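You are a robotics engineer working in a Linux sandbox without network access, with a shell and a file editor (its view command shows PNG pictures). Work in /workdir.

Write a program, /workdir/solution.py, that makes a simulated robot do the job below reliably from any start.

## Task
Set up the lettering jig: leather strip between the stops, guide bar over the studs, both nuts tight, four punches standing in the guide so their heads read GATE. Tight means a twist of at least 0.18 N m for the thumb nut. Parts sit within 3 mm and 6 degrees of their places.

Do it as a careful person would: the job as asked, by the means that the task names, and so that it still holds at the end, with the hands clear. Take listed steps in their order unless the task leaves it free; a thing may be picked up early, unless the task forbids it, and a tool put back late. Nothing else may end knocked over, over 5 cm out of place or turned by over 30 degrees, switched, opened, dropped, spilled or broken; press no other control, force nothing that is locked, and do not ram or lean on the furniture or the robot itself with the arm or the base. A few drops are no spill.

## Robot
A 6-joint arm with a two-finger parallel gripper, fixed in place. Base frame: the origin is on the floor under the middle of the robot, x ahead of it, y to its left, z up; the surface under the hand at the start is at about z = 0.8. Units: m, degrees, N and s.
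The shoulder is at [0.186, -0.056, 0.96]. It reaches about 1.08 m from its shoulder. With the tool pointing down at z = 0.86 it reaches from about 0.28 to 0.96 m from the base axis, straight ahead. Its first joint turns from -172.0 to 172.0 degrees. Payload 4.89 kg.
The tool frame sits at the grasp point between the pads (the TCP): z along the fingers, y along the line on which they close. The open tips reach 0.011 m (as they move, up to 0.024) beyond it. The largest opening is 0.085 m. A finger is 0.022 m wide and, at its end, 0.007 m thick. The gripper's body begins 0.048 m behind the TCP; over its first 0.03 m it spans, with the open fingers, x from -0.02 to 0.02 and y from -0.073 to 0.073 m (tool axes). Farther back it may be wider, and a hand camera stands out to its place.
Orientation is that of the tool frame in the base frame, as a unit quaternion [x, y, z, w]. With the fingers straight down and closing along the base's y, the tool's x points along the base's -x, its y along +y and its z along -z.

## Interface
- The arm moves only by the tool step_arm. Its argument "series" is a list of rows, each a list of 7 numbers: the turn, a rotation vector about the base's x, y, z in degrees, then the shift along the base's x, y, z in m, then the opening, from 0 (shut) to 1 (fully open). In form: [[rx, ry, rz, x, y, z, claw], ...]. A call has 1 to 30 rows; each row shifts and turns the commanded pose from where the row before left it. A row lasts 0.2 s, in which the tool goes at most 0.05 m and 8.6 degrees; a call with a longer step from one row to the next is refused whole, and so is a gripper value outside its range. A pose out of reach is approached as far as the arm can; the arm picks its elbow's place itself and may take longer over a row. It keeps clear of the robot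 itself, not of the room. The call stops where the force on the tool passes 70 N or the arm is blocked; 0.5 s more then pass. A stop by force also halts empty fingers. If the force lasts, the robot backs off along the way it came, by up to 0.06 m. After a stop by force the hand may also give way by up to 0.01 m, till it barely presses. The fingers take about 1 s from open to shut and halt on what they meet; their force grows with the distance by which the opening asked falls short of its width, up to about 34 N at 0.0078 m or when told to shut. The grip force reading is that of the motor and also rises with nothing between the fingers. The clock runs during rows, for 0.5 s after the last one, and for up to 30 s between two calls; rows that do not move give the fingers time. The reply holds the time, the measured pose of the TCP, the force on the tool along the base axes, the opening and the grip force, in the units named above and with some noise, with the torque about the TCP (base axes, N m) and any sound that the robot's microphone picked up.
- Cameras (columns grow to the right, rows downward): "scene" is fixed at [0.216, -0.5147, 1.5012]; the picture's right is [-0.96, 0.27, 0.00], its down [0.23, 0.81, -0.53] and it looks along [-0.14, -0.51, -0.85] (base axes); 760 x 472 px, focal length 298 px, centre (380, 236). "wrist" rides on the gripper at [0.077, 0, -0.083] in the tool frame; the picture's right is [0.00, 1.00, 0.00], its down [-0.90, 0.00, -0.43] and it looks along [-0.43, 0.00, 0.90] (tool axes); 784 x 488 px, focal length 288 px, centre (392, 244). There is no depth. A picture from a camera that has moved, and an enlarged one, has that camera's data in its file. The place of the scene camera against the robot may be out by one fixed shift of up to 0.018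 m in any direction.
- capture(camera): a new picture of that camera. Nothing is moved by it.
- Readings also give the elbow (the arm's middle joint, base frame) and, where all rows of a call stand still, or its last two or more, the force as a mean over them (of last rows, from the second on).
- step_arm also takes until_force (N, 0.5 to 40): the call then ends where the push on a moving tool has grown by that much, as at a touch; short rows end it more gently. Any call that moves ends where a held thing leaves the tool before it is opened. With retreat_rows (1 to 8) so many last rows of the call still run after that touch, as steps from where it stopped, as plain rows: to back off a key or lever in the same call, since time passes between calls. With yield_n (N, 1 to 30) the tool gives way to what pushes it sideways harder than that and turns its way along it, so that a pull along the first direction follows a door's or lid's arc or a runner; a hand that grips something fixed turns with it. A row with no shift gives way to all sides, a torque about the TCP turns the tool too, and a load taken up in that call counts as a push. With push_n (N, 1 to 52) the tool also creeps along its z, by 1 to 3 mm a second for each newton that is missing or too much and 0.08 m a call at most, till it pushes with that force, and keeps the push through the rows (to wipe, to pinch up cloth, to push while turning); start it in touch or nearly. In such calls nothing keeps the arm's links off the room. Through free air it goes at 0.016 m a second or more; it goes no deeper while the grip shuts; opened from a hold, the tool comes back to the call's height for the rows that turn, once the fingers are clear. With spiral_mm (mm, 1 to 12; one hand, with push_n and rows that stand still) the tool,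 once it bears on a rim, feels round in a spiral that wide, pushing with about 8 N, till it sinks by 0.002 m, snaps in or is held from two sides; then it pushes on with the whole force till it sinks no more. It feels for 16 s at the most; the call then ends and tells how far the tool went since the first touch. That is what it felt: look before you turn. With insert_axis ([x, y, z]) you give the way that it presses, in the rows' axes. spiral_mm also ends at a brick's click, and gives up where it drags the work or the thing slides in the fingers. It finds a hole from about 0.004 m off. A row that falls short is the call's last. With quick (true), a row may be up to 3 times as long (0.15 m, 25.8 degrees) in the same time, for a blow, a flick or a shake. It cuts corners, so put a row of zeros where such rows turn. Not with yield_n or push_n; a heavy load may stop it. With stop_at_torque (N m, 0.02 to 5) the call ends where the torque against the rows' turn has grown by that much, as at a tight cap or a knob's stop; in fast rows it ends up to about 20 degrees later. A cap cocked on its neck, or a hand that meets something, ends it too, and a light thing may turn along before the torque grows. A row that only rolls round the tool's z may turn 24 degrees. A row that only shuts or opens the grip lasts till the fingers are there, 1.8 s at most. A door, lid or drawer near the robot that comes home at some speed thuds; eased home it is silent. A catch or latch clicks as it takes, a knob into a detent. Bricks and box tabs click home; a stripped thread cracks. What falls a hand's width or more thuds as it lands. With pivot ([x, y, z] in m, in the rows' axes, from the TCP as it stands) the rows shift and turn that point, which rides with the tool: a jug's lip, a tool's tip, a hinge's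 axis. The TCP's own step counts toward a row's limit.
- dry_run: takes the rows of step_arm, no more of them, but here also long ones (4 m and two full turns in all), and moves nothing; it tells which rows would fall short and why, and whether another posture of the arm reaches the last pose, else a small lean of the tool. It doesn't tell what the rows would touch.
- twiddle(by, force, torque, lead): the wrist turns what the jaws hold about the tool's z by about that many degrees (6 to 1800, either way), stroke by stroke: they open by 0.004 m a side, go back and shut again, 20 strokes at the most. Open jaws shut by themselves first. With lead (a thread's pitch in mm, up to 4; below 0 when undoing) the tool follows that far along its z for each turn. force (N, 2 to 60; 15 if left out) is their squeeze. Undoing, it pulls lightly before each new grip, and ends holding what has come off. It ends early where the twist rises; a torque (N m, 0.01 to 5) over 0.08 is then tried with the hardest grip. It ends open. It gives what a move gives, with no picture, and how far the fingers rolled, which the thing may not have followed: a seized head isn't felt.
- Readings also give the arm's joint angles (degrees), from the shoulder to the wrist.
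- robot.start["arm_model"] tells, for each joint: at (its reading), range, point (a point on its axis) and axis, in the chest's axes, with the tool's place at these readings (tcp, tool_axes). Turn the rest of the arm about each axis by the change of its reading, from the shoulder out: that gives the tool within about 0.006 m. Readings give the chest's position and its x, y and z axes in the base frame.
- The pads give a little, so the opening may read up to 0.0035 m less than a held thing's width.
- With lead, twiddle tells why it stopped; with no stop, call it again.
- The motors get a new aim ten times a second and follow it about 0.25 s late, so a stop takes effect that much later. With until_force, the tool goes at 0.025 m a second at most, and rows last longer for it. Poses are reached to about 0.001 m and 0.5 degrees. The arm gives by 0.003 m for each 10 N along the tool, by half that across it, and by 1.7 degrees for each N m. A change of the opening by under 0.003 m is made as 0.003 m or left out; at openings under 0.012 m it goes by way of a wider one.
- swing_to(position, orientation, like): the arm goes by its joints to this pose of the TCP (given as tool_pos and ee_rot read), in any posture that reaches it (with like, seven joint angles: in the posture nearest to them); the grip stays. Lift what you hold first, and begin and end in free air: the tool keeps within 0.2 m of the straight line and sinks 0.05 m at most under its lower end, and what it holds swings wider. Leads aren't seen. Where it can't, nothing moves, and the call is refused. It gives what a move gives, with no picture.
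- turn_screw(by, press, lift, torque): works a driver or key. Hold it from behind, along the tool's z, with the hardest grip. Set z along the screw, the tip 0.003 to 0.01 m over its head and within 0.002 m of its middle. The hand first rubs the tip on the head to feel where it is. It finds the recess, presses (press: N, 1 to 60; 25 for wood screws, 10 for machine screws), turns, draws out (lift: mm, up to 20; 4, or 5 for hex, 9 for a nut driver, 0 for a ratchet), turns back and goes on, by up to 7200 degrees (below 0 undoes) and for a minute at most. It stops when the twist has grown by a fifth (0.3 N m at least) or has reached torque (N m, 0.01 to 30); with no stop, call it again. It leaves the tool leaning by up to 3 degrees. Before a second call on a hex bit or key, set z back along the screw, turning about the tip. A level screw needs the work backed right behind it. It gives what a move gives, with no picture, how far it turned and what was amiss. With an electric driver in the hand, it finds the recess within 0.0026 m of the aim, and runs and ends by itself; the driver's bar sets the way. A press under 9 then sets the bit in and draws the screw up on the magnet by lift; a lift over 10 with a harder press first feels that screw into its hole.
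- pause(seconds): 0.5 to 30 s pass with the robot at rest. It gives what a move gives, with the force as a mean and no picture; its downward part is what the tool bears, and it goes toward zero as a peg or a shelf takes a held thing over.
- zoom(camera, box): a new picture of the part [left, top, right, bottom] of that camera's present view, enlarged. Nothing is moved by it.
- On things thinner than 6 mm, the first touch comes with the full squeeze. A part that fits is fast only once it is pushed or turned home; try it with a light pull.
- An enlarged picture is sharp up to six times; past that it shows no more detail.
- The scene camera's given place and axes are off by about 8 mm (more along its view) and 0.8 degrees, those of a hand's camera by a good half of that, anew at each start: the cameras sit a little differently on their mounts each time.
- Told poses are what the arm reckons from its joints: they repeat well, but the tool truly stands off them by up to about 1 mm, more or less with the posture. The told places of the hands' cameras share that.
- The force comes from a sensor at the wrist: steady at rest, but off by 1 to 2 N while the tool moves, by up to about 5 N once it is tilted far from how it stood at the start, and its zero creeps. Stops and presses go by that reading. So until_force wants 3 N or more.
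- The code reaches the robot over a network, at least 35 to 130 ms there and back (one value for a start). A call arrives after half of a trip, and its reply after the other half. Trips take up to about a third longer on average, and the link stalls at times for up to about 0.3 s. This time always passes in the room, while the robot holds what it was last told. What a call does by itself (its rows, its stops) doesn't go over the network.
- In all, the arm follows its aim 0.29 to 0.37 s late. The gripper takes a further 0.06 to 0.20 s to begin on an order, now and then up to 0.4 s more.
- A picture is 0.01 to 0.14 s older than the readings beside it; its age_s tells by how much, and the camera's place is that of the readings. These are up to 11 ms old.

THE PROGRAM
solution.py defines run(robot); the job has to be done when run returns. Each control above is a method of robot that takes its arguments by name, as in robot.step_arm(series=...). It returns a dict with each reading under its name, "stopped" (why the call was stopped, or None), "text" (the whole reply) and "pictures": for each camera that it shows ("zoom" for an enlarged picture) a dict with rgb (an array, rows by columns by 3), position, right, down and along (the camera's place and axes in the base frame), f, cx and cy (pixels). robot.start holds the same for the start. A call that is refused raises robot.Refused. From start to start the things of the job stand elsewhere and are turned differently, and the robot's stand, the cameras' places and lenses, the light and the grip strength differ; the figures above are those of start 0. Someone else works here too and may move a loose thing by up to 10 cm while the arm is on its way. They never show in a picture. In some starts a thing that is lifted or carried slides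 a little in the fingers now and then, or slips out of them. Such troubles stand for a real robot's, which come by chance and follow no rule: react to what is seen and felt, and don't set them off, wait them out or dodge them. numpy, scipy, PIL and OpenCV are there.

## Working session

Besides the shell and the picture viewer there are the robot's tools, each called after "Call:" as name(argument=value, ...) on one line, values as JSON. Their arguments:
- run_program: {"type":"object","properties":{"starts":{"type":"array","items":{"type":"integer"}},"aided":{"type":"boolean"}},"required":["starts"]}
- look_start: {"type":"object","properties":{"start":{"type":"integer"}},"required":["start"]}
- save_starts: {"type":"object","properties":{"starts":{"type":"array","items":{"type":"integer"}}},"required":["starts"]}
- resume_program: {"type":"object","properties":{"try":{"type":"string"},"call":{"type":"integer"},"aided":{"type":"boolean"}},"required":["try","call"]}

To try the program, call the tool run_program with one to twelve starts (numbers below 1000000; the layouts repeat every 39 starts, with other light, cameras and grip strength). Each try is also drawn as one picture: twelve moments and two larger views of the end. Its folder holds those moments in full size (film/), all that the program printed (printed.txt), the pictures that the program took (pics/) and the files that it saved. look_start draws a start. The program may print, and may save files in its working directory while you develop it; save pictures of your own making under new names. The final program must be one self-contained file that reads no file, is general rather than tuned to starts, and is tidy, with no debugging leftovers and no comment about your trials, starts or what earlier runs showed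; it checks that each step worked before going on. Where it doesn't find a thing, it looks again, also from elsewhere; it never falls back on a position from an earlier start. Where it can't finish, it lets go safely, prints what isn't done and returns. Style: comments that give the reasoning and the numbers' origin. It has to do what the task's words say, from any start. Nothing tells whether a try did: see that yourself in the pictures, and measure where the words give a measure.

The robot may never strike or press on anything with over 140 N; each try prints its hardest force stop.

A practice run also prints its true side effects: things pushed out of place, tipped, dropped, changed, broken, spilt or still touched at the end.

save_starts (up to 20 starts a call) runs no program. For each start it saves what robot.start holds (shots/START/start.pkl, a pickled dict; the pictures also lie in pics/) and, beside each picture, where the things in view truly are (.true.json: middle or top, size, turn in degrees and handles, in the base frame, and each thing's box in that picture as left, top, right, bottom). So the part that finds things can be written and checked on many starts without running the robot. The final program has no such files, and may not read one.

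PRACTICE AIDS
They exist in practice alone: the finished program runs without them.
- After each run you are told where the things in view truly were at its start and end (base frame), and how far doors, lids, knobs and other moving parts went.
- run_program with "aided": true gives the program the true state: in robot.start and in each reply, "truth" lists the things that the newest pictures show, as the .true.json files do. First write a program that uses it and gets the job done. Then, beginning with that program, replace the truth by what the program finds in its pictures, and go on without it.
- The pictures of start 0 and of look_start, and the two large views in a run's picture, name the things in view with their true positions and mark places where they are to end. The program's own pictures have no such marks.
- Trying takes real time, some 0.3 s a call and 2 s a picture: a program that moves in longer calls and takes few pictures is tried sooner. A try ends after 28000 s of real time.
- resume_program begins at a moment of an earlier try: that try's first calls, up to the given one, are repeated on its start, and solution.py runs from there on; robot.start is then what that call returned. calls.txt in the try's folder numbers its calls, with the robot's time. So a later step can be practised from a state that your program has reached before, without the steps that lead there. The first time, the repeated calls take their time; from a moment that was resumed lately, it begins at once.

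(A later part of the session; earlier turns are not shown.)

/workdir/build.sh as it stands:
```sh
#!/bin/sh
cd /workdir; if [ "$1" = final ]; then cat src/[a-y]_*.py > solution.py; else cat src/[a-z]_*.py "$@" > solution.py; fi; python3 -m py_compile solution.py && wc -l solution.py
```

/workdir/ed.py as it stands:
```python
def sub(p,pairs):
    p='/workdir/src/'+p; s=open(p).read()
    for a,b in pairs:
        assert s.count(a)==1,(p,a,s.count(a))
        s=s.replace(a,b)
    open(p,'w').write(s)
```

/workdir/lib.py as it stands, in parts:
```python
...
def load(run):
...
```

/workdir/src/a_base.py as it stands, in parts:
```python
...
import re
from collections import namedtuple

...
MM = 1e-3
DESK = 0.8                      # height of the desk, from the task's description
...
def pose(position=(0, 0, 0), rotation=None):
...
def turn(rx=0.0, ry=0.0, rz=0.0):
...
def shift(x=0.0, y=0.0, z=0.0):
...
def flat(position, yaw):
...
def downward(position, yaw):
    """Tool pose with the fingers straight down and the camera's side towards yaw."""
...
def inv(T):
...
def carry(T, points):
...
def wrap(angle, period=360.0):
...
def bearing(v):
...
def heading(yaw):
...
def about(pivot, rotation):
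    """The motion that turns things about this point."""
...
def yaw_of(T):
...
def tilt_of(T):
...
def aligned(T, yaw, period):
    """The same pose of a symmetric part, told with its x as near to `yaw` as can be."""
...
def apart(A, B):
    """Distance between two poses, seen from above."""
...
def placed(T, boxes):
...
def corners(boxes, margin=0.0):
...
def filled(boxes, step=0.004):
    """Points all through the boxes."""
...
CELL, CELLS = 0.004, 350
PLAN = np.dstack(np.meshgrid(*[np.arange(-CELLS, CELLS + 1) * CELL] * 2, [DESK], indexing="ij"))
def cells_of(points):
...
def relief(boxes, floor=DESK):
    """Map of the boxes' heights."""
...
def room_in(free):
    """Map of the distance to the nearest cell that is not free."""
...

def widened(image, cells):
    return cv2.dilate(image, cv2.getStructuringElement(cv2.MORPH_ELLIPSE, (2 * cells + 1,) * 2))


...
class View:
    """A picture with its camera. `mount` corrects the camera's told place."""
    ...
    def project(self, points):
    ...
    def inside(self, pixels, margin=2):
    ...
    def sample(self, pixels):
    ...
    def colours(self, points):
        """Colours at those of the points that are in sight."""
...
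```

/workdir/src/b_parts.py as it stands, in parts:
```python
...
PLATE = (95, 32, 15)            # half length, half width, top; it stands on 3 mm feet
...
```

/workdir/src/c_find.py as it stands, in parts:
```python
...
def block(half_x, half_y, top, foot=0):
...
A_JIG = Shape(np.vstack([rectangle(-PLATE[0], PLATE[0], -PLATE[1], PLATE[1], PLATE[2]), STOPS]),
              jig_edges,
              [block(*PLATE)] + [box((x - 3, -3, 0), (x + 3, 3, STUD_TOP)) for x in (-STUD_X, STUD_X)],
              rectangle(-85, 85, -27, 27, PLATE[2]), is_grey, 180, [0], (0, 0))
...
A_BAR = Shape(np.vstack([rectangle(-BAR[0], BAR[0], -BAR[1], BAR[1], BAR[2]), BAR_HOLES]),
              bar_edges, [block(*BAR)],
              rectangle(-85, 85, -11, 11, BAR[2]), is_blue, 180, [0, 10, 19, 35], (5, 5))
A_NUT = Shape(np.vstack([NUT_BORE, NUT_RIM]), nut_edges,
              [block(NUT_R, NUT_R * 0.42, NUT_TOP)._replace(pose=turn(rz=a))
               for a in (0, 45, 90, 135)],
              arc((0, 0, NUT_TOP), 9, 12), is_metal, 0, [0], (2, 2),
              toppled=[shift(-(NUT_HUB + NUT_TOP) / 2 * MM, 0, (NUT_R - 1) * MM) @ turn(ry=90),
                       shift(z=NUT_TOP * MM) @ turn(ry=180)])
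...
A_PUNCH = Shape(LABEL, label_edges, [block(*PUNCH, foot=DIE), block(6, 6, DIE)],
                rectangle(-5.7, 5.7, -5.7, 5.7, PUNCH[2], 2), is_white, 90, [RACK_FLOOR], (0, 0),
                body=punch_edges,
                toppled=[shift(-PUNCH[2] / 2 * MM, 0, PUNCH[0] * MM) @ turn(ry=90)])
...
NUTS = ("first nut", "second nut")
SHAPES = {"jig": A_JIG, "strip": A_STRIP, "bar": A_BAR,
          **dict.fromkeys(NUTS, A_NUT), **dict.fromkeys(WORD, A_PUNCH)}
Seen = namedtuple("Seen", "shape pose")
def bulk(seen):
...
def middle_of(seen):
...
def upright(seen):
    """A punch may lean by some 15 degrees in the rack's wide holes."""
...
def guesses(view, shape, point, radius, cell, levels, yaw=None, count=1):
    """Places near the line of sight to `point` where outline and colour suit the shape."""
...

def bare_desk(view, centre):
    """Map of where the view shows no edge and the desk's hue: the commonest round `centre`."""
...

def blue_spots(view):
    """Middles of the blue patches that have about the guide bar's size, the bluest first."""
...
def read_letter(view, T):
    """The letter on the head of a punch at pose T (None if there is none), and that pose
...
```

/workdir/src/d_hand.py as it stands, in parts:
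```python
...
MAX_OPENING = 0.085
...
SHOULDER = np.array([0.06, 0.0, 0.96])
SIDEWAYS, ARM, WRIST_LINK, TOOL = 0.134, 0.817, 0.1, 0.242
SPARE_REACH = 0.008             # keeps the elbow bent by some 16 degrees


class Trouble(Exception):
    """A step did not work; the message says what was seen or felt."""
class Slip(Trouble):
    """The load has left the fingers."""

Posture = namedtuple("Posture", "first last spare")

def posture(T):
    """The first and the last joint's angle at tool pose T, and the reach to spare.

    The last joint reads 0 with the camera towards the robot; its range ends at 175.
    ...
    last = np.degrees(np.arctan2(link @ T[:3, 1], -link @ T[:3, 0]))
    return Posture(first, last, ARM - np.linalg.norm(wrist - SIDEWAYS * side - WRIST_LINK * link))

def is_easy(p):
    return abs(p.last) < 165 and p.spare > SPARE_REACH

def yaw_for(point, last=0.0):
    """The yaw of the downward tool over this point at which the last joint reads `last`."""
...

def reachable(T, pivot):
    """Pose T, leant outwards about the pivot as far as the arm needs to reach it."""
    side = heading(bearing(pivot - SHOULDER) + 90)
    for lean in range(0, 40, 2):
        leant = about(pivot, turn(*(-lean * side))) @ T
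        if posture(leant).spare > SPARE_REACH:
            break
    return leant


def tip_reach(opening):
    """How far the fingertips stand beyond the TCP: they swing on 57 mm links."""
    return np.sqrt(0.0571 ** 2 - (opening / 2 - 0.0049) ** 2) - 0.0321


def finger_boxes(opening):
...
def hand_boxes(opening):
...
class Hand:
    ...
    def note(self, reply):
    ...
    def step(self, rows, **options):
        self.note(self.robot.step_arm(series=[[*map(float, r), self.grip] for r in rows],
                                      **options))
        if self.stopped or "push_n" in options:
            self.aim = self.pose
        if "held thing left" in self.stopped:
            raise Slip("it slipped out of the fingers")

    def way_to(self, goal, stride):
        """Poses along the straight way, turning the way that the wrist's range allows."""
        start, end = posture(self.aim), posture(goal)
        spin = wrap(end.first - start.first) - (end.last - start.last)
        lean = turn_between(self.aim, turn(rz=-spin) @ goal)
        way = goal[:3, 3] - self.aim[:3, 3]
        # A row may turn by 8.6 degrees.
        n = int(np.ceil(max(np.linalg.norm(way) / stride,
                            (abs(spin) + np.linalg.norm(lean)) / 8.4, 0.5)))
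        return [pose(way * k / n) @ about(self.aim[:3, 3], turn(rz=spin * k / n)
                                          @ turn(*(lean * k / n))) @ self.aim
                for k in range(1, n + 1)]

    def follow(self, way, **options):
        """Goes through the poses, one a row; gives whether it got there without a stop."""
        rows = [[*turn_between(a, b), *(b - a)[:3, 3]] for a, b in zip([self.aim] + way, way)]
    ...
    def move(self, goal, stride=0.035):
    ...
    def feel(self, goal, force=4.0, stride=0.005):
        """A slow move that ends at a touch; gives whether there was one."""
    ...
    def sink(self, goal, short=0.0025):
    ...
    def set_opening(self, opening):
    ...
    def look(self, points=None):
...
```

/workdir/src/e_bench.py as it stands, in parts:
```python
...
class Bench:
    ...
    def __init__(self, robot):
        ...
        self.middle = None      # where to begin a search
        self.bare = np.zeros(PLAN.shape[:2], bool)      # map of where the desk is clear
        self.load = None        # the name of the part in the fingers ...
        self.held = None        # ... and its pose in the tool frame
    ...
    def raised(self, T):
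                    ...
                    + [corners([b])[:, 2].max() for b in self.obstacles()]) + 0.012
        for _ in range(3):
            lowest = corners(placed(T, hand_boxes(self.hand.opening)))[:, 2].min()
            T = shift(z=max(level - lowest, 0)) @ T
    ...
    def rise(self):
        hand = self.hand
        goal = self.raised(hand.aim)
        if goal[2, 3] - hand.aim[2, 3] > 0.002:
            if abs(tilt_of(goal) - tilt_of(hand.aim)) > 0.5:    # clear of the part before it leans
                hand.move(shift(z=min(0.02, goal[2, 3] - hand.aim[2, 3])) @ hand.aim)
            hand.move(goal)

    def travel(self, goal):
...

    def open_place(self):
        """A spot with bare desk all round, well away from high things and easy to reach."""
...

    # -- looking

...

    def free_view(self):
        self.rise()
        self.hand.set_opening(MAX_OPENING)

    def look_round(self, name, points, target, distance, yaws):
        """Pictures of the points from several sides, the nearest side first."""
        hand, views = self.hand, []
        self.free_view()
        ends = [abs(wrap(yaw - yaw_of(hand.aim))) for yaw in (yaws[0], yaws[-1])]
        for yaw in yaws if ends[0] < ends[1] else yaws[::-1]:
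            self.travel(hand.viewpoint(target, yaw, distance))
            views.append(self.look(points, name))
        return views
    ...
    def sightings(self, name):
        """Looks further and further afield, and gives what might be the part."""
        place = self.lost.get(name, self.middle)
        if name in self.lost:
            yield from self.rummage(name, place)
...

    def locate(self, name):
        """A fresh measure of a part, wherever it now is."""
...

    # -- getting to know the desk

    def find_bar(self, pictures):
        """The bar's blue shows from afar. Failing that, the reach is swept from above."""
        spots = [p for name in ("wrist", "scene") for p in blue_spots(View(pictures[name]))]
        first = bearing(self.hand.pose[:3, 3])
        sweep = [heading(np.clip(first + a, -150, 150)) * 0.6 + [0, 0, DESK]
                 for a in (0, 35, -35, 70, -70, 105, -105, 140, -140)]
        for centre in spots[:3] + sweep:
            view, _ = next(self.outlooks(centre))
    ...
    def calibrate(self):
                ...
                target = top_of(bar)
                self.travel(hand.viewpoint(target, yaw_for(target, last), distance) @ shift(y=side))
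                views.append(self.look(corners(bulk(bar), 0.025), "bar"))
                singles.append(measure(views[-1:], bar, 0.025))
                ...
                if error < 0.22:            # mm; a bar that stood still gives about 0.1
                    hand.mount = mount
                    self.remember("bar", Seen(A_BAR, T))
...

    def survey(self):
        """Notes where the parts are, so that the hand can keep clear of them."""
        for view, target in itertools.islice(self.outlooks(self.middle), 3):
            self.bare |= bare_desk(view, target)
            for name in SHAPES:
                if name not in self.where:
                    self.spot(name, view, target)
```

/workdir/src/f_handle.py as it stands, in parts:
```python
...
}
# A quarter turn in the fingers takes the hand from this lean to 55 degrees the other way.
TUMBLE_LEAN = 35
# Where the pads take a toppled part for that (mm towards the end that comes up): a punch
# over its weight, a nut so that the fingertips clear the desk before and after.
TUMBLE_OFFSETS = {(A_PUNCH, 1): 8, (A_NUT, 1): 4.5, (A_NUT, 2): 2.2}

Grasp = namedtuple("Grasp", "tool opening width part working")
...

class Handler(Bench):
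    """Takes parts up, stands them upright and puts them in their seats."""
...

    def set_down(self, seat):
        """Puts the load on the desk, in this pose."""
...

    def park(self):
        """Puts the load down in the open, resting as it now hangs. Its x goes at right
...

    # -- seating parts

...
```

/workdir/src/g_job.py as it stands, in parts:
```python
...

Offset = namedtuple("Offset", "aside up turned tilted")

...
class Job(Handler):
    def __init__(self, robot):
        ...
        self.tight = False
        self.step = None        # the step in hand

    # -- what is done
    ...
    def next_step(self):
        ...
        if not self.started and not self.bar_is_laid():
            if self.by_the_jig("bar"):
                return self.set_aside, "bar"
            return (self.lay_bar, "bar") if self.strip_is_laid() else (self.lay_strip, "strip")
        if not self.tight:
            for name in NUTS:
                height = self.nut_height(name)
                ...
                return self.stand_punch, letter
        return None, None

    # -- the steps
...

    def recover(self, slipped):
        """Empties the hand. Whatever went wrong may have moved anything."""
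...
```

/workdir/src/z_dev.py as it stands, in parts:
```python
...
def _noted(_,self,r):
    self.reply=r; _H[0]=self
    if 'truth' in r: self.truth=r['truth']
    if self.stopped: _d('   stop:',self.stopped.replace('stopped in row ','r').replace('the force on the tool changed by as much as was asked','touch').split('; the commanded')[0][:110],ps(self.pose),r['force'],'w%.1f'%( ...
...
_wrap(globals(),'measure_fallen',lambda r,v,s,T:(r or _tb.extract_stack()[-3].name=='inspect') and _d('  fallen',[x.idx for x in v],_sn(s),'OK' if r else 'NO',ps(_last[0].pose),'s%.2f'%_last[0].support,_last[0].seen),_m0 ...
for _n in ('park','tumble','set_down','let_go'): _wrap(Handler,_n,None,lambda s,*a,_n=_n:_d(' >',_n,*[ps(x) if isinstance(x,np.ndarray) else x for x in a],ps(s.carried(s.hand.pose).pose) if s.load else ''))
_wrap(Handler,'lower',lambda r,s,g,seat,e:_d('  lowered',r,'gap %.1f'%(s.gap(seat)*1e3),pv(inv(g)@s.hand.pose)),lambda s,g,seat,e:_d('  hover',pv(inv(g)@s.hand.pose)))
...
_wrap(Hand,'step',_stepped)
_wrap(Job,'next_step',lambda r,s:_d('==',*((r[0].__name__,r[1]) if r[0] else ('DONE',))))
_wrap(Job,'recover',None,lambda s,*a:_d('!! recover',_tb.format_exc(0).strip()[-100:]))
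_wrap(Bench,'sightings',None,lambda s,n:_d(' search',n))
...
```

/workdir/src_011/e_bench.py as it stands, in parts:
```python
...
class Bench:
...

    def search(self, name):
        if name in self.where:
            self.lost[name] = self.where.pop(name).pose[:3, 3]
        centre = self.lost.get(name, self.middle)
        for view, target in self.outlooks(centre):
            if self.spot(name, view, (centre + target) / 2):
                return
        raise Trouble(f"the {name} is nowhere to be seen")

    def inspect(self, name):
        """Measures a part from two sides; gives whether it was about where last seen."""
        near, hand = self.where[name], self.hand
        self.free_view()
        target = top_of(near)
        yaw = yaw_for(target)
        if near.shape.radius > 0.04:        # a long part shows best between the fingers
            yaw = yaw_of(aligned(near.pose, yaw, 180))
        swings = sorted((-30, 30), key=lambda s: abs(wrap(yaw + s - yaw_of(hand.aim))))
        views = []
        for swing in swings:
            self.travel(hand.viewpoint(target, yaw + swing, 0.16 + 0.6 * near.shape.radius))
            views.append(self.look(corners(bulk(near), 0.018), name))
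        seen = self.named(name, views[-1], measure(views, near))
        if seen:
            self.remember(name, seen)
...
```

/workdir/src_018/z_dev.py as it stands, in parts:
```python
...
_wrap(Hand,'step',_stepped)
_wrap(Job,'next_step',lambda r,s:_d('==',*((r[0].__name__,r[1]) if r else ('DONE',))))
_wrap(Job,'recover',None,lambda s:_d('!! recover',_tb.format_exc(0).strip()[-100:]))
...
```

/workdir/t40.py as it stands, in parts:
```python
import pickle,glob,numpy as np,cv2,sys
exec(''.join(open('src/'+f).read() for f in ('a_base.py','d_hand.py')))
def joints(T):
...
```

View /workdir/v/a.png

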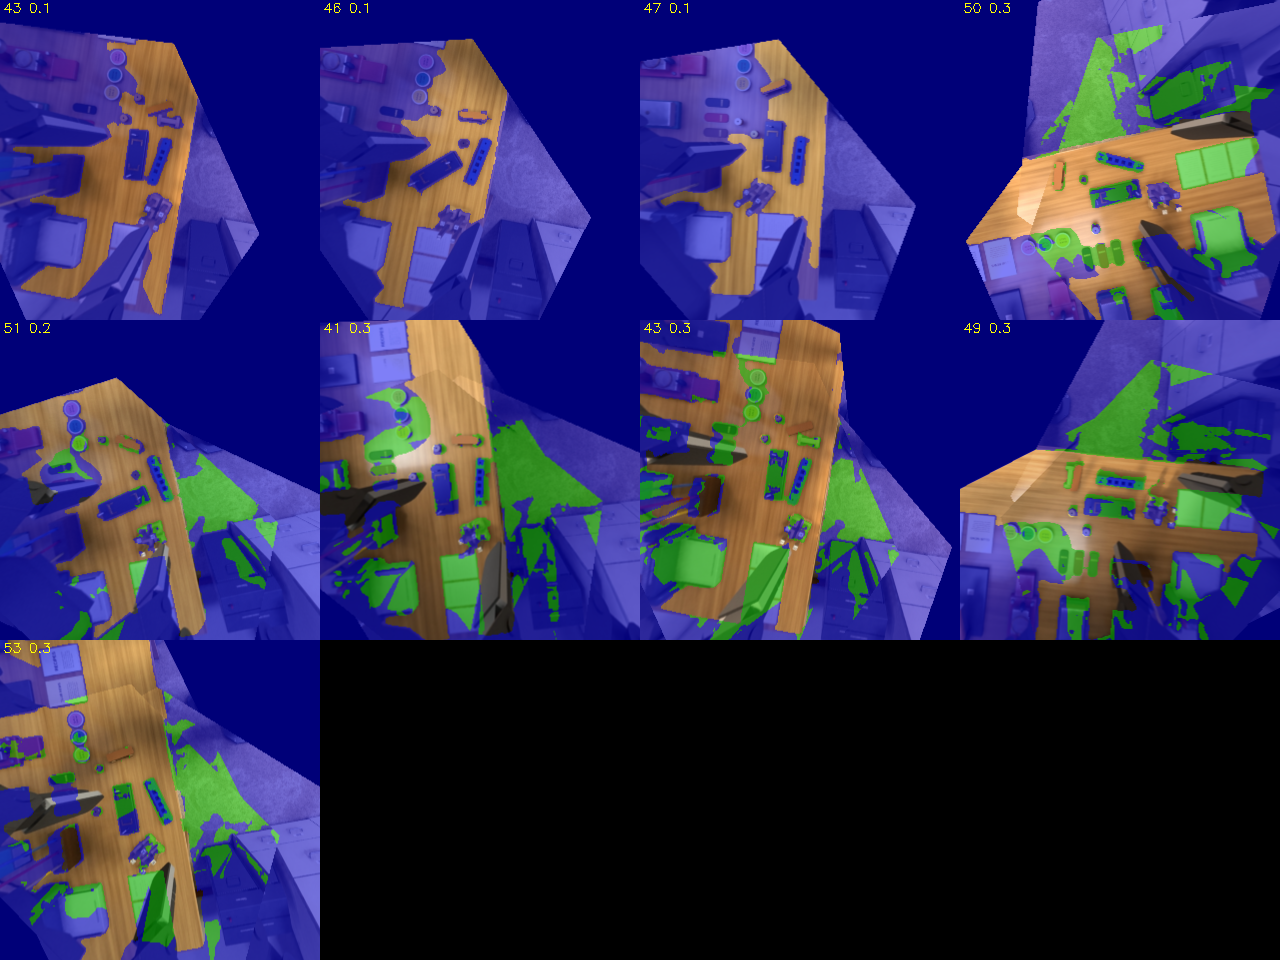

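```bash
cd /workdir && cp -r src src_019 && cat > e1.py <<'EOF'
from ed import sub
import re
def between(p,a,b,new):
    p='/workdir/src/'+p; s=open(p).read(); i=s.index(a); j=s.index(b,i) if b else len(s)
    open(p,'w').write(s[:i]+new+s[j:])
sub('a_base.py',[('''def widened(image''','''def enclosed(area):
    """Map of the convex hull of an area."""
    hull = cv2.convexHull(np.argwhere(area)[:, ::-1].astype(np.int32))
    return cv2.fillConvexPoly(np.zeros(area.shape, np.uint8), hull, 1) > 0


def widened(image'''),('from collections import namedtuple','from collections import Counter, namedtuple\nfrom contextlib import suppress')])
between('c_find.py','def bare_desk','def blue_spots','''def bare_desk(views, beside):
    """Map of the bare desk: no edge shows there, it has the hue of the area `beside` the
    parts, and it hangs together with that area, which the floor does not."""
    hues, plain = [], []
    for view in views:
        pixels = view.project(PLAN)
        light = np.log(view.sample(pixels) + 15)
        steps = cv2.morphologyEx(light.mean(2), cv2.MORPH_GRADIENT, np.ones((3, 3)))
        hues.append(cv2.blur(light - light.mean(2, keepdims=True), (3, 3)))
        # Grain and soft shadows change brightness by under 22 % a cell, and hue by 16 %.
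        plain.append(view.inside(pixels) & (steps < 0.22))
    hues, plain = np.array(hues), np.array(plain)
    wood = np.median(hues[plain & beside], 0)
    bare = (plain & (np.linalg.norm(hues - wood, axis=3) < 0.16)).any(0)
    _, patches = cv2.connectedComponents((room_in(bare) > 2.2 * CELL).astype(np.uint8))
    joined = np.isin(patches, patches[beside & (patches > 0)])
    return widened(joined.astype(np.uint8), 2) > 0


''')
sub('d_hand.py',[('''SPARE_REACH = 0.008             # keeps the elbow bent by some 16 degrees
''','''SPARE_REACH = 0.008             # keeps the elbow bent by some 16 degrees
FIRST_LIMIT = 107               # further round, dry_run has the arm meet the robot's body
'''),
('''Posture = namedtuple("Posture", "first last spare")''','''class OutOfReach(Trouble):
    """The arm has stopped short of where it was sent."""


Posture = namedtuple("Posture", "first last spare wrist")'''),
('''    """The first and the last joint's angle at tool pose T, and the reach to spare.
''','''    """The first and the last joint's angle at tool pose T, the reach to spare, and the
    places of the three wrist joints.
'''),
('''    return Posture(first, last, ARM - np.linalg.norm(wrist - SIDEWAYS * side - WRIST_LINK * link))''',
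'''    joints = np.cumsum([wrist, -WRIST_LINK * link, -SIDEWAYS * side], 0)
    return Posture(first, last, ARM - np.linalg.norm(joints[2]), joints + SHOULDER)'''),
('''    return abs(p.last) < 165 and p.spare > SPARE_REACH''','''    return abs(p.first) < FIRST_LIMIT + 2 and abs(p.last) < 165 and p.spare > SPARE_REACH'''),
('''        self.note(self.robot.step_arm(series=[[*map(float, r), self.grip] for r in rows],
                                      **options))
        if self.stopped or "push_n" in options:
            self.aim = self.pose
        if "held thing left" in self.stopped:
            raise Slip("it slipped out of the fingers")
''','''        reply = self.robot.step_arm(series=[[*map(float, r), self.grip] for r in rows], **options)
        self.note(reply)
        short = "out of reach" in reply["text"]
        if self.stopped or short or "push_n" in options:
            self.aim = self.pose
        if "held thing left" in self.stopped:
            raise Slip("a part slipped out of the fingers")
        if short:
            raise OutOfReach("the arm cannot get there")
''')])
between('d_hand.py','def reachable','def tip_reach','''def reachable(T, pivot):
    """Pose T, leant about the pivot until the wrist is near enough and not too far round."""
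    outward = bearing(pivot - SHOULDER)
    for _ in range(19):
        p = posture(T)
        if p.spare < SPARE_REACH:
            T = about(pivot, turn(*(2 * heading(outward - 90)))) @ T
        elif abs(p.first) > FIRST_LIMIT:
            T = about(pivot, turn(*(2 * np.sign(p.first) * heading(outward)))) @ T
        else:
            break
    return T


''')
between('d_hand.py','    def way_to','    def follow','''    def way_to(self, goal, stride):
        """Poses along the straight way. The tool leans straight over too, and rolls in the
        direction that the last joint's range allows."""
        start, end = posture(self.aim), posture(goal)
        axis = np.cross(self.aim[:3, 2], goal[:3, 2])
        lean = axis / max(np.linalg.norm(axis), 1e-9) * tilt_of(inv(self.aim) @ goal)
        roll = end.last - start.last - wrap(end.first - start.first)
        roll += wrap(yaw_of(inv(turn(*lean) @ self.aim) @ goal) - roll)
        way = goal[:3, 3] - self.aim[:3, 3]
        # A row may turn by 8.6 degrees.
        n = np.ceil(max(np.linalg.norm(way) / stride, np.linalg.norm([roll, *lean]) / 8.4, 1))
        return [pose(way * share) @ about(self.aim[:3, 3], turn(*(lean * share)))
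                @ self.aim @ turn(rz=roll * share) for share in np.arange(1, n + 1) / n]

''')
# ---- bench
sub('e_bench.py',[('''        self.bare = np.zeros(PLAN.shape[:2], bool)      # map of where the desk is clear
''','''        self.bare = None        # map of the bare desk
        self.low = None         # map of where nothing unknown can stand high
'''),
('''            self.travel(hand.viewpoint(target, yaw, distance))
            views.append(self.look(points, name))''','''            self.face(target, yaw, distance)
            views.append(self.look(points, name))'''),
('''        hand, views = self.hand, []
        self.free_view()
        ends = [abs(wrap(yaw - yaw_of(hand.aim)))''','''        views = []
        ends = [abs(wrap(yaw - yaw_of(self.hand.aim)))'''),
('''    def free_view(self):
        self.rise()
        self.hand.set_opening(MAX_OPENING)
''','''    def face(self, target, yaw, distance, aside=0.0):
        """Turns the camera on the target. If the arm stops short, the view from there has to do."""
        self.rise()
        self.hand.set_opening(MAX_OPENING)
        with suppress(OutOfReach):
            self.travel(self.hand.viewpoint(target, yaw, distance) @ shift(y=aside))
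'''),
('''            self.free_view()
            self.travel(self.hand.viewpoint(target, yaw_for(target), 0.44))
''','''            self.face(target, yaw_for(target), 0.44)
'''),
('''                self.travel(hand.viewpoint(target, yaw_for(target, last), distance) @ shift(y=side))
''','''                self.face(target, yaw_for(target, last), distance, side)
'''),
('''        hand = self.hand
        for _ in range(3):
            views, singles''','''        for _ in range(3):
            views, singles'''),('                    hand.mount = mount','                    self.hand.mount = mount'),
('''        if goal[2, 3] - hand.aim[2, 3] > 0.002:
            if abs(tilt_of(goal) - tilt_of(hand.aim)) > 0.5:    # clear of the part before it leans
                hand.move(shift(z=min(0.02, goal[2, 3] - hand.aim[2, 3])) @ hand.aim)
            hand.move(goal)
''','''        climb, leans = goal[2, 3] - hand.aim[2, 3], tilt_of(inv(hand.aim) @ goal) > 0.5
        if leans and climb > 0.002:     # clear of the part before it leans
            with suppress(OutOfReach):
                hand.move(shift(z=min(climb, 0.02)) @ hand.aim)
        if leans or climb > 0.002:
            hand.move(goal)
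'''),
('''        place = self.lost.get(name, self.middle)
''','''        if name == "jig" and "bar" in self.where and self.where["bar"].pose[2, 3] > DESK + 0.015:
            bar = self.locate("bar").pose       # it hides much of the jig, but shows where that is
            yield Seen(A_JIG, flat((*bar[:2, 3], DESK), yaw_of(bar)))
        place = self.lost.get(name, self.middle)
'''),
])
between('e_bench.py','    def open_place','    # -- looking','')
between('e_bench.py','    def locate','    # -- getting to','''    def search(self, name):
        if name in self.where:
            self.lost[name] = middle_of(self.where.pop(name))
        for guess in self.sightings(name):
            self.where[name] = guess
            if self.inspect(name):
                return
            del self.where[name]
        raise Trouble(f"the {name} is nowhere to be seen")

    def locate(self, name):
        """A fresh measure of a part, wherever it now is."""
        before = self.where.get(name)
        if before is None or not (name in self.fresh or self.inspect(name)):
            self.search(name)
        self.fresh.add(name)
        if name == "jig" and before and apart(before.pose, self.where[name].pose) > 0.005:
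            for other in set(self.where) - self.fresh:      # what lay on it has gone along
                on_jig = inv(before.pose) @ self.where[other].pose
                if (np.abs(on_jig[:2, 3]) < np.array(PLATE[:2]) * MM).all():
                    self.where[other] = Seen(SHAPES[other], self.where[name].pose @ on_jig)
        return self.where[name]

''')
between('e_bench.py','    def survey',None,'''    def survey(self):
        """Notes where the parts are and what is round them, so that the hand can keep clear."""
        views = []
        for view, target in itertools.islice(self.outlooks(self.middle), 3):
            views.append(view)
            for name in SHAPES:
                if name not in self.where:
                    self.spot(name, view, target)
        beside = room_in(relief(self.obstacles()) < DESK + MM)
        self.bare = bare_desk(views, (beside > 0.015) & (beside < 0.035))
        gap = enclosed(self.bare | (np.linalg.norm(PLAN[..., :2], axis=2) < 0.1))
        self.low = self.bare | (beside < 0.035) | (gap & ~enclosed(self.bare))
''')
# ---- handler
sub('f_handle.py',[('''# A quarter turn in the fingers takes the hand from this lean to 55 degrees the other way.
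TUMBLE_LEAN = 35
# Where the pads take a toppled part for that (mm towards the end that comes up): a punch
# over its weight, a nut so that the fingertips clear the desk before and after.
TUMBLE_OFFSETS = {(A_PUNCH, 1): 8, (A_NUT, 1): 4.5, (A_NUT, 2): 2.2}
''','''# With its tips on the desk the hand can lean so far with the camera under it, and so far the
# other way: together the quarter turn that a toppled part needs.
TUMBLE_LEANS = (35, 55)
# How far (mm) the pads then reach past the part's middle towards the side that goes down:
# on a nut to 1 mm from that side, on a punch so that they hold it over its weight.
TUMBLE_REACHES = {(A_PUNCH, 1): 8, (A_NUT, 1): 9.7, (A_NUT, 2): 12}
'''),
('''class Handler(Bench):''','''class Clearing:
    """Rates places on the desk for setting a part down and, if it is toppled, for turning
    it over there. A place is a level frame; the hand leans along its x."""

    HAND = filled(hand_boxes(0.04), 0.02)
    JOINT = filled([block(60, 60, -60, -65)], 0.02)     # the underside of a wrist joint

    def __init__(self, seen, obstacles, bare, low):
        heights = relief(obstacles, DESK - 0.012)
        self.room = room_in(bare & (heights < DESK))
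        self.ground, self.low = widened(heights, 3) + 0.008, low
        rest, _ = stances(seen)
        self.toppled, self.origin = rest > 0, middle_of(seen)
        self.footprint = filled(placed(seen.shape.rests[rest], seen.shape.boxes), 0.02)

    def spot_cost(self, spot, room):
        """Within 7 cm of the desk's edge or of other things, a part that falls may be lost."""
        return (0.07 / np.clip(room, MM, 0.07) - 1) + np.linalg.norm(spot - self.origin, axis=-1)

    def cost(self, place):
        cost = self.spot_cost(place[:3, 3], self.room[cells_of(carry(place, self.footprint))].min())
        for lean in (TUMBLE_LEANS[0], -TUMBLE_LEANS[1]) if self.toppled else (0,):
            tool = tool_on(place, Grip(27, 1), 0, lean)
            p = posture(tool)
            for points in carry(tool, self.HAND), (p.wrist[:, None] + self.JOINT).reshape(-1, 3):
                cells = cells_of(points)
                cost += 1 - self.low[cells].mean() + 20 * (points[:, 2] < self.ground[cells]).any()
            # With over half a metre to spare the arm is folded against the robot's stand.
            cost += 20 * (not is_easy(p) or p.spare > 0.5) + 0.1 * max(abs(p.first) - 102, 0)
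            cost += 0.005 * max(abs(p.last) - 120, 0)
        return cost

    def best(self):
        spots = PLAN[::4, ::4].reshape(-1, 3)
        floors = self.spot_cost(spots, self.room[::4, ::4].ravel())
        best = np.inf, None
        for k in np.argsort(floors)[:400]:
            for yaw in range(0, 360, 15) if floors[k] < best[0] else ():
                place = flat(spots[k], yaw)
                best = min(best, (self.cost(place), place), key=lambda choice: choice[0])
        return best[1]


class Handler(Bench):'''),
('''            raise Slip("it slipped out of the fingers")''','''            raise Slip("a part slipped out of the fingers")''')])
between('f_handle.py','    def set_down','    # -- seating parts','''    def clearing(self, name, seen):
        return Clearing(seen, self.obstacles(name), self.bare, self.low)

    def set_down(self, seat):
        """Puts the load on the desk, in this pose; lets go only once the desk bears it."""
        hand = self.hand
        self.ferry(seat @ inv(self.held))
        self.check_load()
        goal = seat @ inv(self.held)
        hand.move(shift(z=0.018) @ goal, 0.01)
        if not (hand.sink(shift(z=0.002) @ goal) and hand.feel(shift(z=-0.007) @ goal, 4, 0.0015)):
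            raise Trouble("the desk is not felt where it should be")
        self.let_go()

    def park(self):
        """Puts the load down in the open, resting as it now hangs."""
        seen = self.carried(self.hand.pose)
        rest, frames = stances(seen)
        self.held = self.held @ turn(rz=frames[0][1])
        place = self.clearing(self.load, seen).best()
        step = 180 if rest == 1 or seen.shape.period == 180 else 15
        last = posture(self.hand.pose).last

        def strain(seat):
            p = posture(seat @ inv(self.held))
            return not is_easy(p), abs(p.last - last / 2)

        self.set_down(min((place @ turn(rz=turned) @ seen.shape.rests[rest]
                           for turned in range(0, 360, step)), key=strain))

    def find_head(self, letter):
        """Looks at both ends of a lying punch; its head is the one with the white label."""
        T, ends = self.where[letter].pose, []
        for end in (T, T @ A_PUNCH.flip):
            head, out = carry(end, A_PUNCH.top), bearing(end[:3, 2])
            self.face(head + 0.085 * heading(out), out, 0.2)
            view = self.hand.look(head + corners([block(12, 12, 12, -12)]))
            if read_letter(view, end)[0]:
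                ends.append((np.median(view.colours(carry(end, A_PUNCH.face))), len(ends), end))
        if not ends:
            raise Trouble("neither end of a fallen punch shows a letter")
        self.where[letter] = Seen(A_PUNCH, max(ends)[2])

    def tumble(self, name):
        """Turns a toppled part a quarter turn towards upright, if it lies flat on the desk
        and about as well in the open as it can; gives whether it did."""
        shape = SHAPES[name]
        rest, ((frame, _), *_) = stances(self.where[name])
        if rest == 0 or tilt_of(frame) > 8 or frame[2, 3] > DESK + 0.003:
            return False
        clearing = self.clearing(name, self.where[name])
        place = min((flat((*frame[:2, 3], DESK), yaw_of(frame) + turned)
                     for turned in range(0, 360, 180 if rest == 1 else 15)), key=clearing.cost)
        if clearing.cost(place) > clearing.cost(clearing.best()) + 0.4:
            return False
        if shape is A_PUNCH:
            self.find_head(name)
        # The hand first leans towards the end that comes up, which is made the frame's x.
        back = int(rest == 1 and self.where[name].pose[:3, 2] @ place[:3, 0] < 0)
        frame, lean = place @ turn(rz=180 * back), TUMBLE_LEANS[back]
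        width = GRIPS[shape][rest][0].width * MM
        across, up, _ = 11 * heading(lean)      # from the middle of a tip to its corners
        tool = (frame @ shift((across - TUMBLE_REACHES[shape, rest]) * MM, 0, (up + 1) * MM)
                @ turn(ry=lean) @ downward((0, 0, tip_reach(width)), 180 * back))
        self.take(name, Grasp(tool, width + 0.012, width, frame @ shape.rests[rest], False))
        self.set_down(frame @ shape.rests[rest - 1])
        return True

    def fetch(self, name, seat=None):
        """Gets a part into the fingers in a working grasp. One that is toppled, or hemmed
        in, is first moved into the open and stood upright."""
        for _ in range(7):
            self.locate(name)
            if not self.tumble(name):
                grasp = self.choose_grasp(name, seat)
                self.take(name, grasp)
                if grasp.working:
                    return
                self.park()
        raise Trouble(f"the {name} does not stay upright")

''')
# ---- job
sub('g_job.py',[('''            if self.by_the_jig("bar"):
                return''','''            if self.by_the_jig("bar") and self.where["bar"].pose[2, 3] > DESK + 0.003:
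                return'''),
('''        self.step = None        # the step in hand
''','''        self.stage = 0          # how many of the STAGES have been seen to be done
'''),
('''Offset = namedtuple''','''STAGES = ("leather strip between the stops", "guide bar over the studs", "both nuts tight",
          "punches in the guide, reading GATE")

Offset = namedtuple'''),
('''            return (self.lay_bar, "bar") if self.strip_is_laid() else (self.lay_strip, "strip")
        if not self.tight:
''','''            self.stage = int(self.strip_is_laid())
            return (self.lay_bar, "bar") if self.stage else (self.lay_strip, "strip")
        self.stage = 3 if self.tight else 2
        if not self.tight:
'''),
('''        return None, None
''','''        self.stage = len(STAGES)
        return None
''')])
between('g_job.py','    def recover',None,'''    def note_trouble(self, trouble):
        """Whatever went wrong may have moved anything."""
        self.fresh.clear()
        if isinstance(trouble, Slip):
            if self.load:       # it fell somewhere under the hand
                self.lost[self.load] = middle_of(self.carried(self.hand.pose))
                del self.where[self.load]
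                self.load = None
                self.hand.set_opening(self.width + 0.009)
        elif self.bare is not None:     # nothing is set down on this spot again
            self.bare &= np.linalg.norm(PLAN[..., :2] - self.hand.pose[:2, 3], axis=2) > 0.02

    def advance(self):
        """Does the next thing that is needed; gives whether there was any."""
        if self.bare is None:
            self.find_bar()
            self.calibrate()
            self.survey()
        if self.load:
            self.park()
        step = self.next_step()
        if step:
            action, name = step
            action(name)
        return step is not None

    def do(self):
        """Works until the job is seen to be done, or the same trouble keeps coming back."""
        troubles = Counter()
        for _ in range(50):     # a smooth job takes 11 steps
            try:
                if not self.advance():
                    return
            except (Trouble, self.hand.robot.Refused) as trouble:
                print(f"trouble: {trouble}")
                self.note_trouble(trouble)
                troubles[self.stage, str(trouble)] += 1
                if troubles[self.stage, str(trouble)] > (12 if isinstance(trouble, Slip) else 3):
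                    return

    def withdraw(self):
        """Leaves the hand empty and clear. A load that finds no open place is let down
        where it is."""
        for release in (self.park, self.let_down):
            with suppress(Trouble, self.hand.robot.Refused):
                if self.load:
                    release()
        with suppress(Trouble, self.hand.robot.Refused):
            self.rise()


def run(robot):
    job = Job(robot)
    job.do()
    job.withdraw()
    if job.stage < len(STAGES):
        print("not done: " + "; ".join(STAGES[job.stage:]))
''')
sub('f_handle.py',[('''    def park(self):''','''    def let_down(self):
        """Puts the load on whatever is under it."""
        height = corners(bulk(self.carried(self.hand.pose)))[:, 2].min() - DESK
        if self.hand.feel(shift(z=-height - 0.007) @ self.hand.aim, 4, 0.003):
            self.let_go()

    def park(self):''')])
sub('e_bench.py',[('''    def find_bar(self, pictures):
        """The bar's blue shows from afar. Failing that, the reach is swept from above."""
''','''    def find_bar(self):
        """The bar's blue shows from afar. Failing that, the reach is swept from above."""
        pictures = self.hand.robot.start["pictures"]
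''')])
sub('z_dev.py',[("if r[0] else ('DONE',)","if r else ('DONE',)"),("_wrap(Job,'recover',None,lambda s,*a:_d('!! recover',_tb.format_exc(0).strip()[-100:]))","_wrap(Job,'note_trouble',None,lambda s,t:_d('!!',t,[f.name for f in _tb.extract_tb(t.__traceback__) if f.name!='g'][2:],ps(s.hand.pose)))"),
("    if 'truth' in r:","    if 'out of reach' in r['text']: _d('   SHORT',r['text'].split('out of reach')[1].split('\\n')[0][34:],ps(self.pose),r['joint angles'])\n    if 'truth' in r:"),
("('park','tumble','set_down','let_go')","('park','find_head','set_down','let_go')")])
EOF
cat >> ed.py <<'EOF'
def between(p,a,b,new):
    p='/workdir/src/'+p; s=open(p).read(); i=s.index(a); j=s.index(b,i) if b else len(s)
    open(p,'w').write(s[:i]+new+s[j:])
EOF
python3 e1.py && ./build.sh && cat > t43.py <<'EOF'
from lib import *
import json,time
for f in sorted(glob.glob('shots/*/start.pkl'),key=lambda s:int(s.split('/')[1])):
    s=pickle.load(open(f,'rb'))
    bar=[x['centre'] for g in glob.glob(f[:-9]+'pics/*.true.json') for x in json.load(open(g))['things'] if x['name']=='guide bar']
    out=[]
    for n in ('wrist','scene'):
        v=View(s['pictures'][n])
        for p in blue_spots(v):
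            g=guesses(v,A_BAR,p+[0,0,.012],0.03,0.002,[DESK])
            out.append('%s%s%.2f'%(n[0],'*' if bar and np.hypot(*(p-bar[0])[:2])<.05 else '-',g[0][0] if g else 0))
    print(f.split('/')[1],*out,end=' | ')
EOF
python3 t43.py
```

```text
2094 solution.py
0 w*0.83 s*0.83 s-0.00 | 1 w*0.79 s*0.88 | 2 w*0.91 s*0.76 | 3 w*0.68 s*0.87 | 4 w*0.87 s*0.80 | 5 w*0.87 s*0.89 | 6 w*0.82 s*0.73 | 7 w*0.89 s*0.89 | 8 w*0.77 s*0.85 | 9 w*0.81 s*0.90 | 10 w*0.89 s*0.81 s-0.45 s-0.00 | 11 w*0.59 s*0.86 | 12 w*0.85 s*0.00 | 13 w*0.85 s*0.58 | 14 w*0.87 s*0.86 | 15 w*0.92 s*0.84 | 16 s*0.65 | 17 w*0.65 s*0.85 | 18 s*0.82 | 19 w*0.64 s*0.79 | 20 w*0.83 s*0.83 s-0.38 s-0.00 | 21 w*0.90 s-0.47 | 22 w*0.75 s*0.81 | 23 s*0.72 | 24 w*0.65 s*0.82 | 25 w*0.84 s*0.83 | 26 w*0.86 s*0.72 | 27 w*0.54 s*0.67 | 28 w*0.87 s*0.84 | 29 w*0.81 s*0.90 | 30 w*0.84 s*0.48 s-0.14 | 31 w*0.86 s*0.83 | 32 w*0.85 s*0.86 | 33 w*0.87 s*0.80 | 34 w*0.73 s*0.84 | 35 w*0.85 s*0.85 | 36 w*0.86 s*0.41 | 37 w*0.86 s*0.85 | 38 w*0.85 s*0.88 | 
```

```bash
cd /workdir && cat > e2.py <<'EOF'
from ed import *
sub('e_bench.py',[('''        pictures = self.hand.robot.start["pictures"]
        spots = [p for name in ("wrist", "scene") for p in blue_spots(View(pictures[name]))]
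''','''        views = [View(picture) for picture in self.hand.robot.start["pictures"].values()]
        found = [guess for view in views for p in blue_spots(view)
                 for guess in guesses(view, A_BAR, p, 0.03, 0.002, [DESK])]
        # The blue machines at the back of the desk fit its outline by under 0.5.
        spots = [T[:3, 3] for score, T in sorted(found, key=lambda guess: -guess[0]) if score > 0.55]
'''),('''heading(np.clip(first + a, -150, 150)) * 0.6''','''heading(np.clip(first + a, -90, 110)) * 0.55'''),
('spots[:3] + sweep','spots[:2] + sweep')])
EOF
python3 e2.py; cat > x_s.py <<'EOF'

def _run(robot):
    job=Job(robot); h=job.hand
    job.find_bar(); job.calibrate(); job.survey()
    _d('missing',[n for n in SHAPES if n not in job.where])
    _pk.dump((job.bare,job.low,{k:s.pose for k,s in job.where.items()},job.rack),open('survey.pkl','wb'))
    # drop tests: topple a nut and a punch on purpose, then fetch them
    rng=np.random.default_rng(int(abs(job.where['bar'].pose[0,3])*1e4)%1000)
    for name in ('first nut','A'):
      try:
        job.locate('jig'); job.fetch(name)
        T=job.carried(h.pose).pose; shape=SHAPES[name]
        if name in NUTS:
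            job.park(); job.locate(name)
            for rest in range(1,int(rng.integers(2,4))):
                # reverse tumble
                c=job.clearing(name,Seen(shape,job.where[name].pose if rest>1 else job.where[name].pose@shape.rests[1])); place=c.best()
                if rest==1: job.fetch(name); job.set_down(aligned(place,yaw_of(job.carried(h.pose).pose),0)); job.locate(name); fr=flat((*job.where[name].pose[:2,3],DESK),yaw_of(place))
                else: f0=stances(job.where[name])[1][0][0]; fr=flat((*f0[:2,3],DESK),yaw_of(f0))
                across,up,_=11*heading(35)
                tool=shift((across - TUMBLE_REACHES[shape, rest]) * MM, 0, (up + 1) * MM)@turn(ry=35)@downward((0,0,tip_reach(.027)),0)
                tool=fr@shape.rests[rest-1]@inv(shape.rests[rest])@tool
                job.take(name,Grasp(tool,.039,.027,fr@shape.rests[rest-1],False)); job.set_down(fr@shape.rests[rest]); job.locate(name)
        else:
            place=job.clearing(name,Seen(shape,T)).best(); goal=shift(*(place-T)[:2,3])@h.aim
            job.ferry(goal); up=about(h.aim[:3,3],turn(*(25*heading(rng.uniform(0,360)))))@h.aim
            h.move(reachable(up,up[:3,3])); h.set_opening(0.085); robot.pause(seconds=1.5)
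            try: raise Slip('test')
            except Slip as t: job.note_trouble(t)
        _d('==== TEST',name)
        for k in range(3):
            try:
                if job.load: job.park()
                job.fetch(name); _d('==== FETCHED',name); break
            except Trouble as t: job.note_trouble(t)
        if job.load: job.park()
      except Trouble as t: job.note_trouble(t); job.withdraw()
EOF
./build.sh x_s.py
```

```text
2134 solution.py
```

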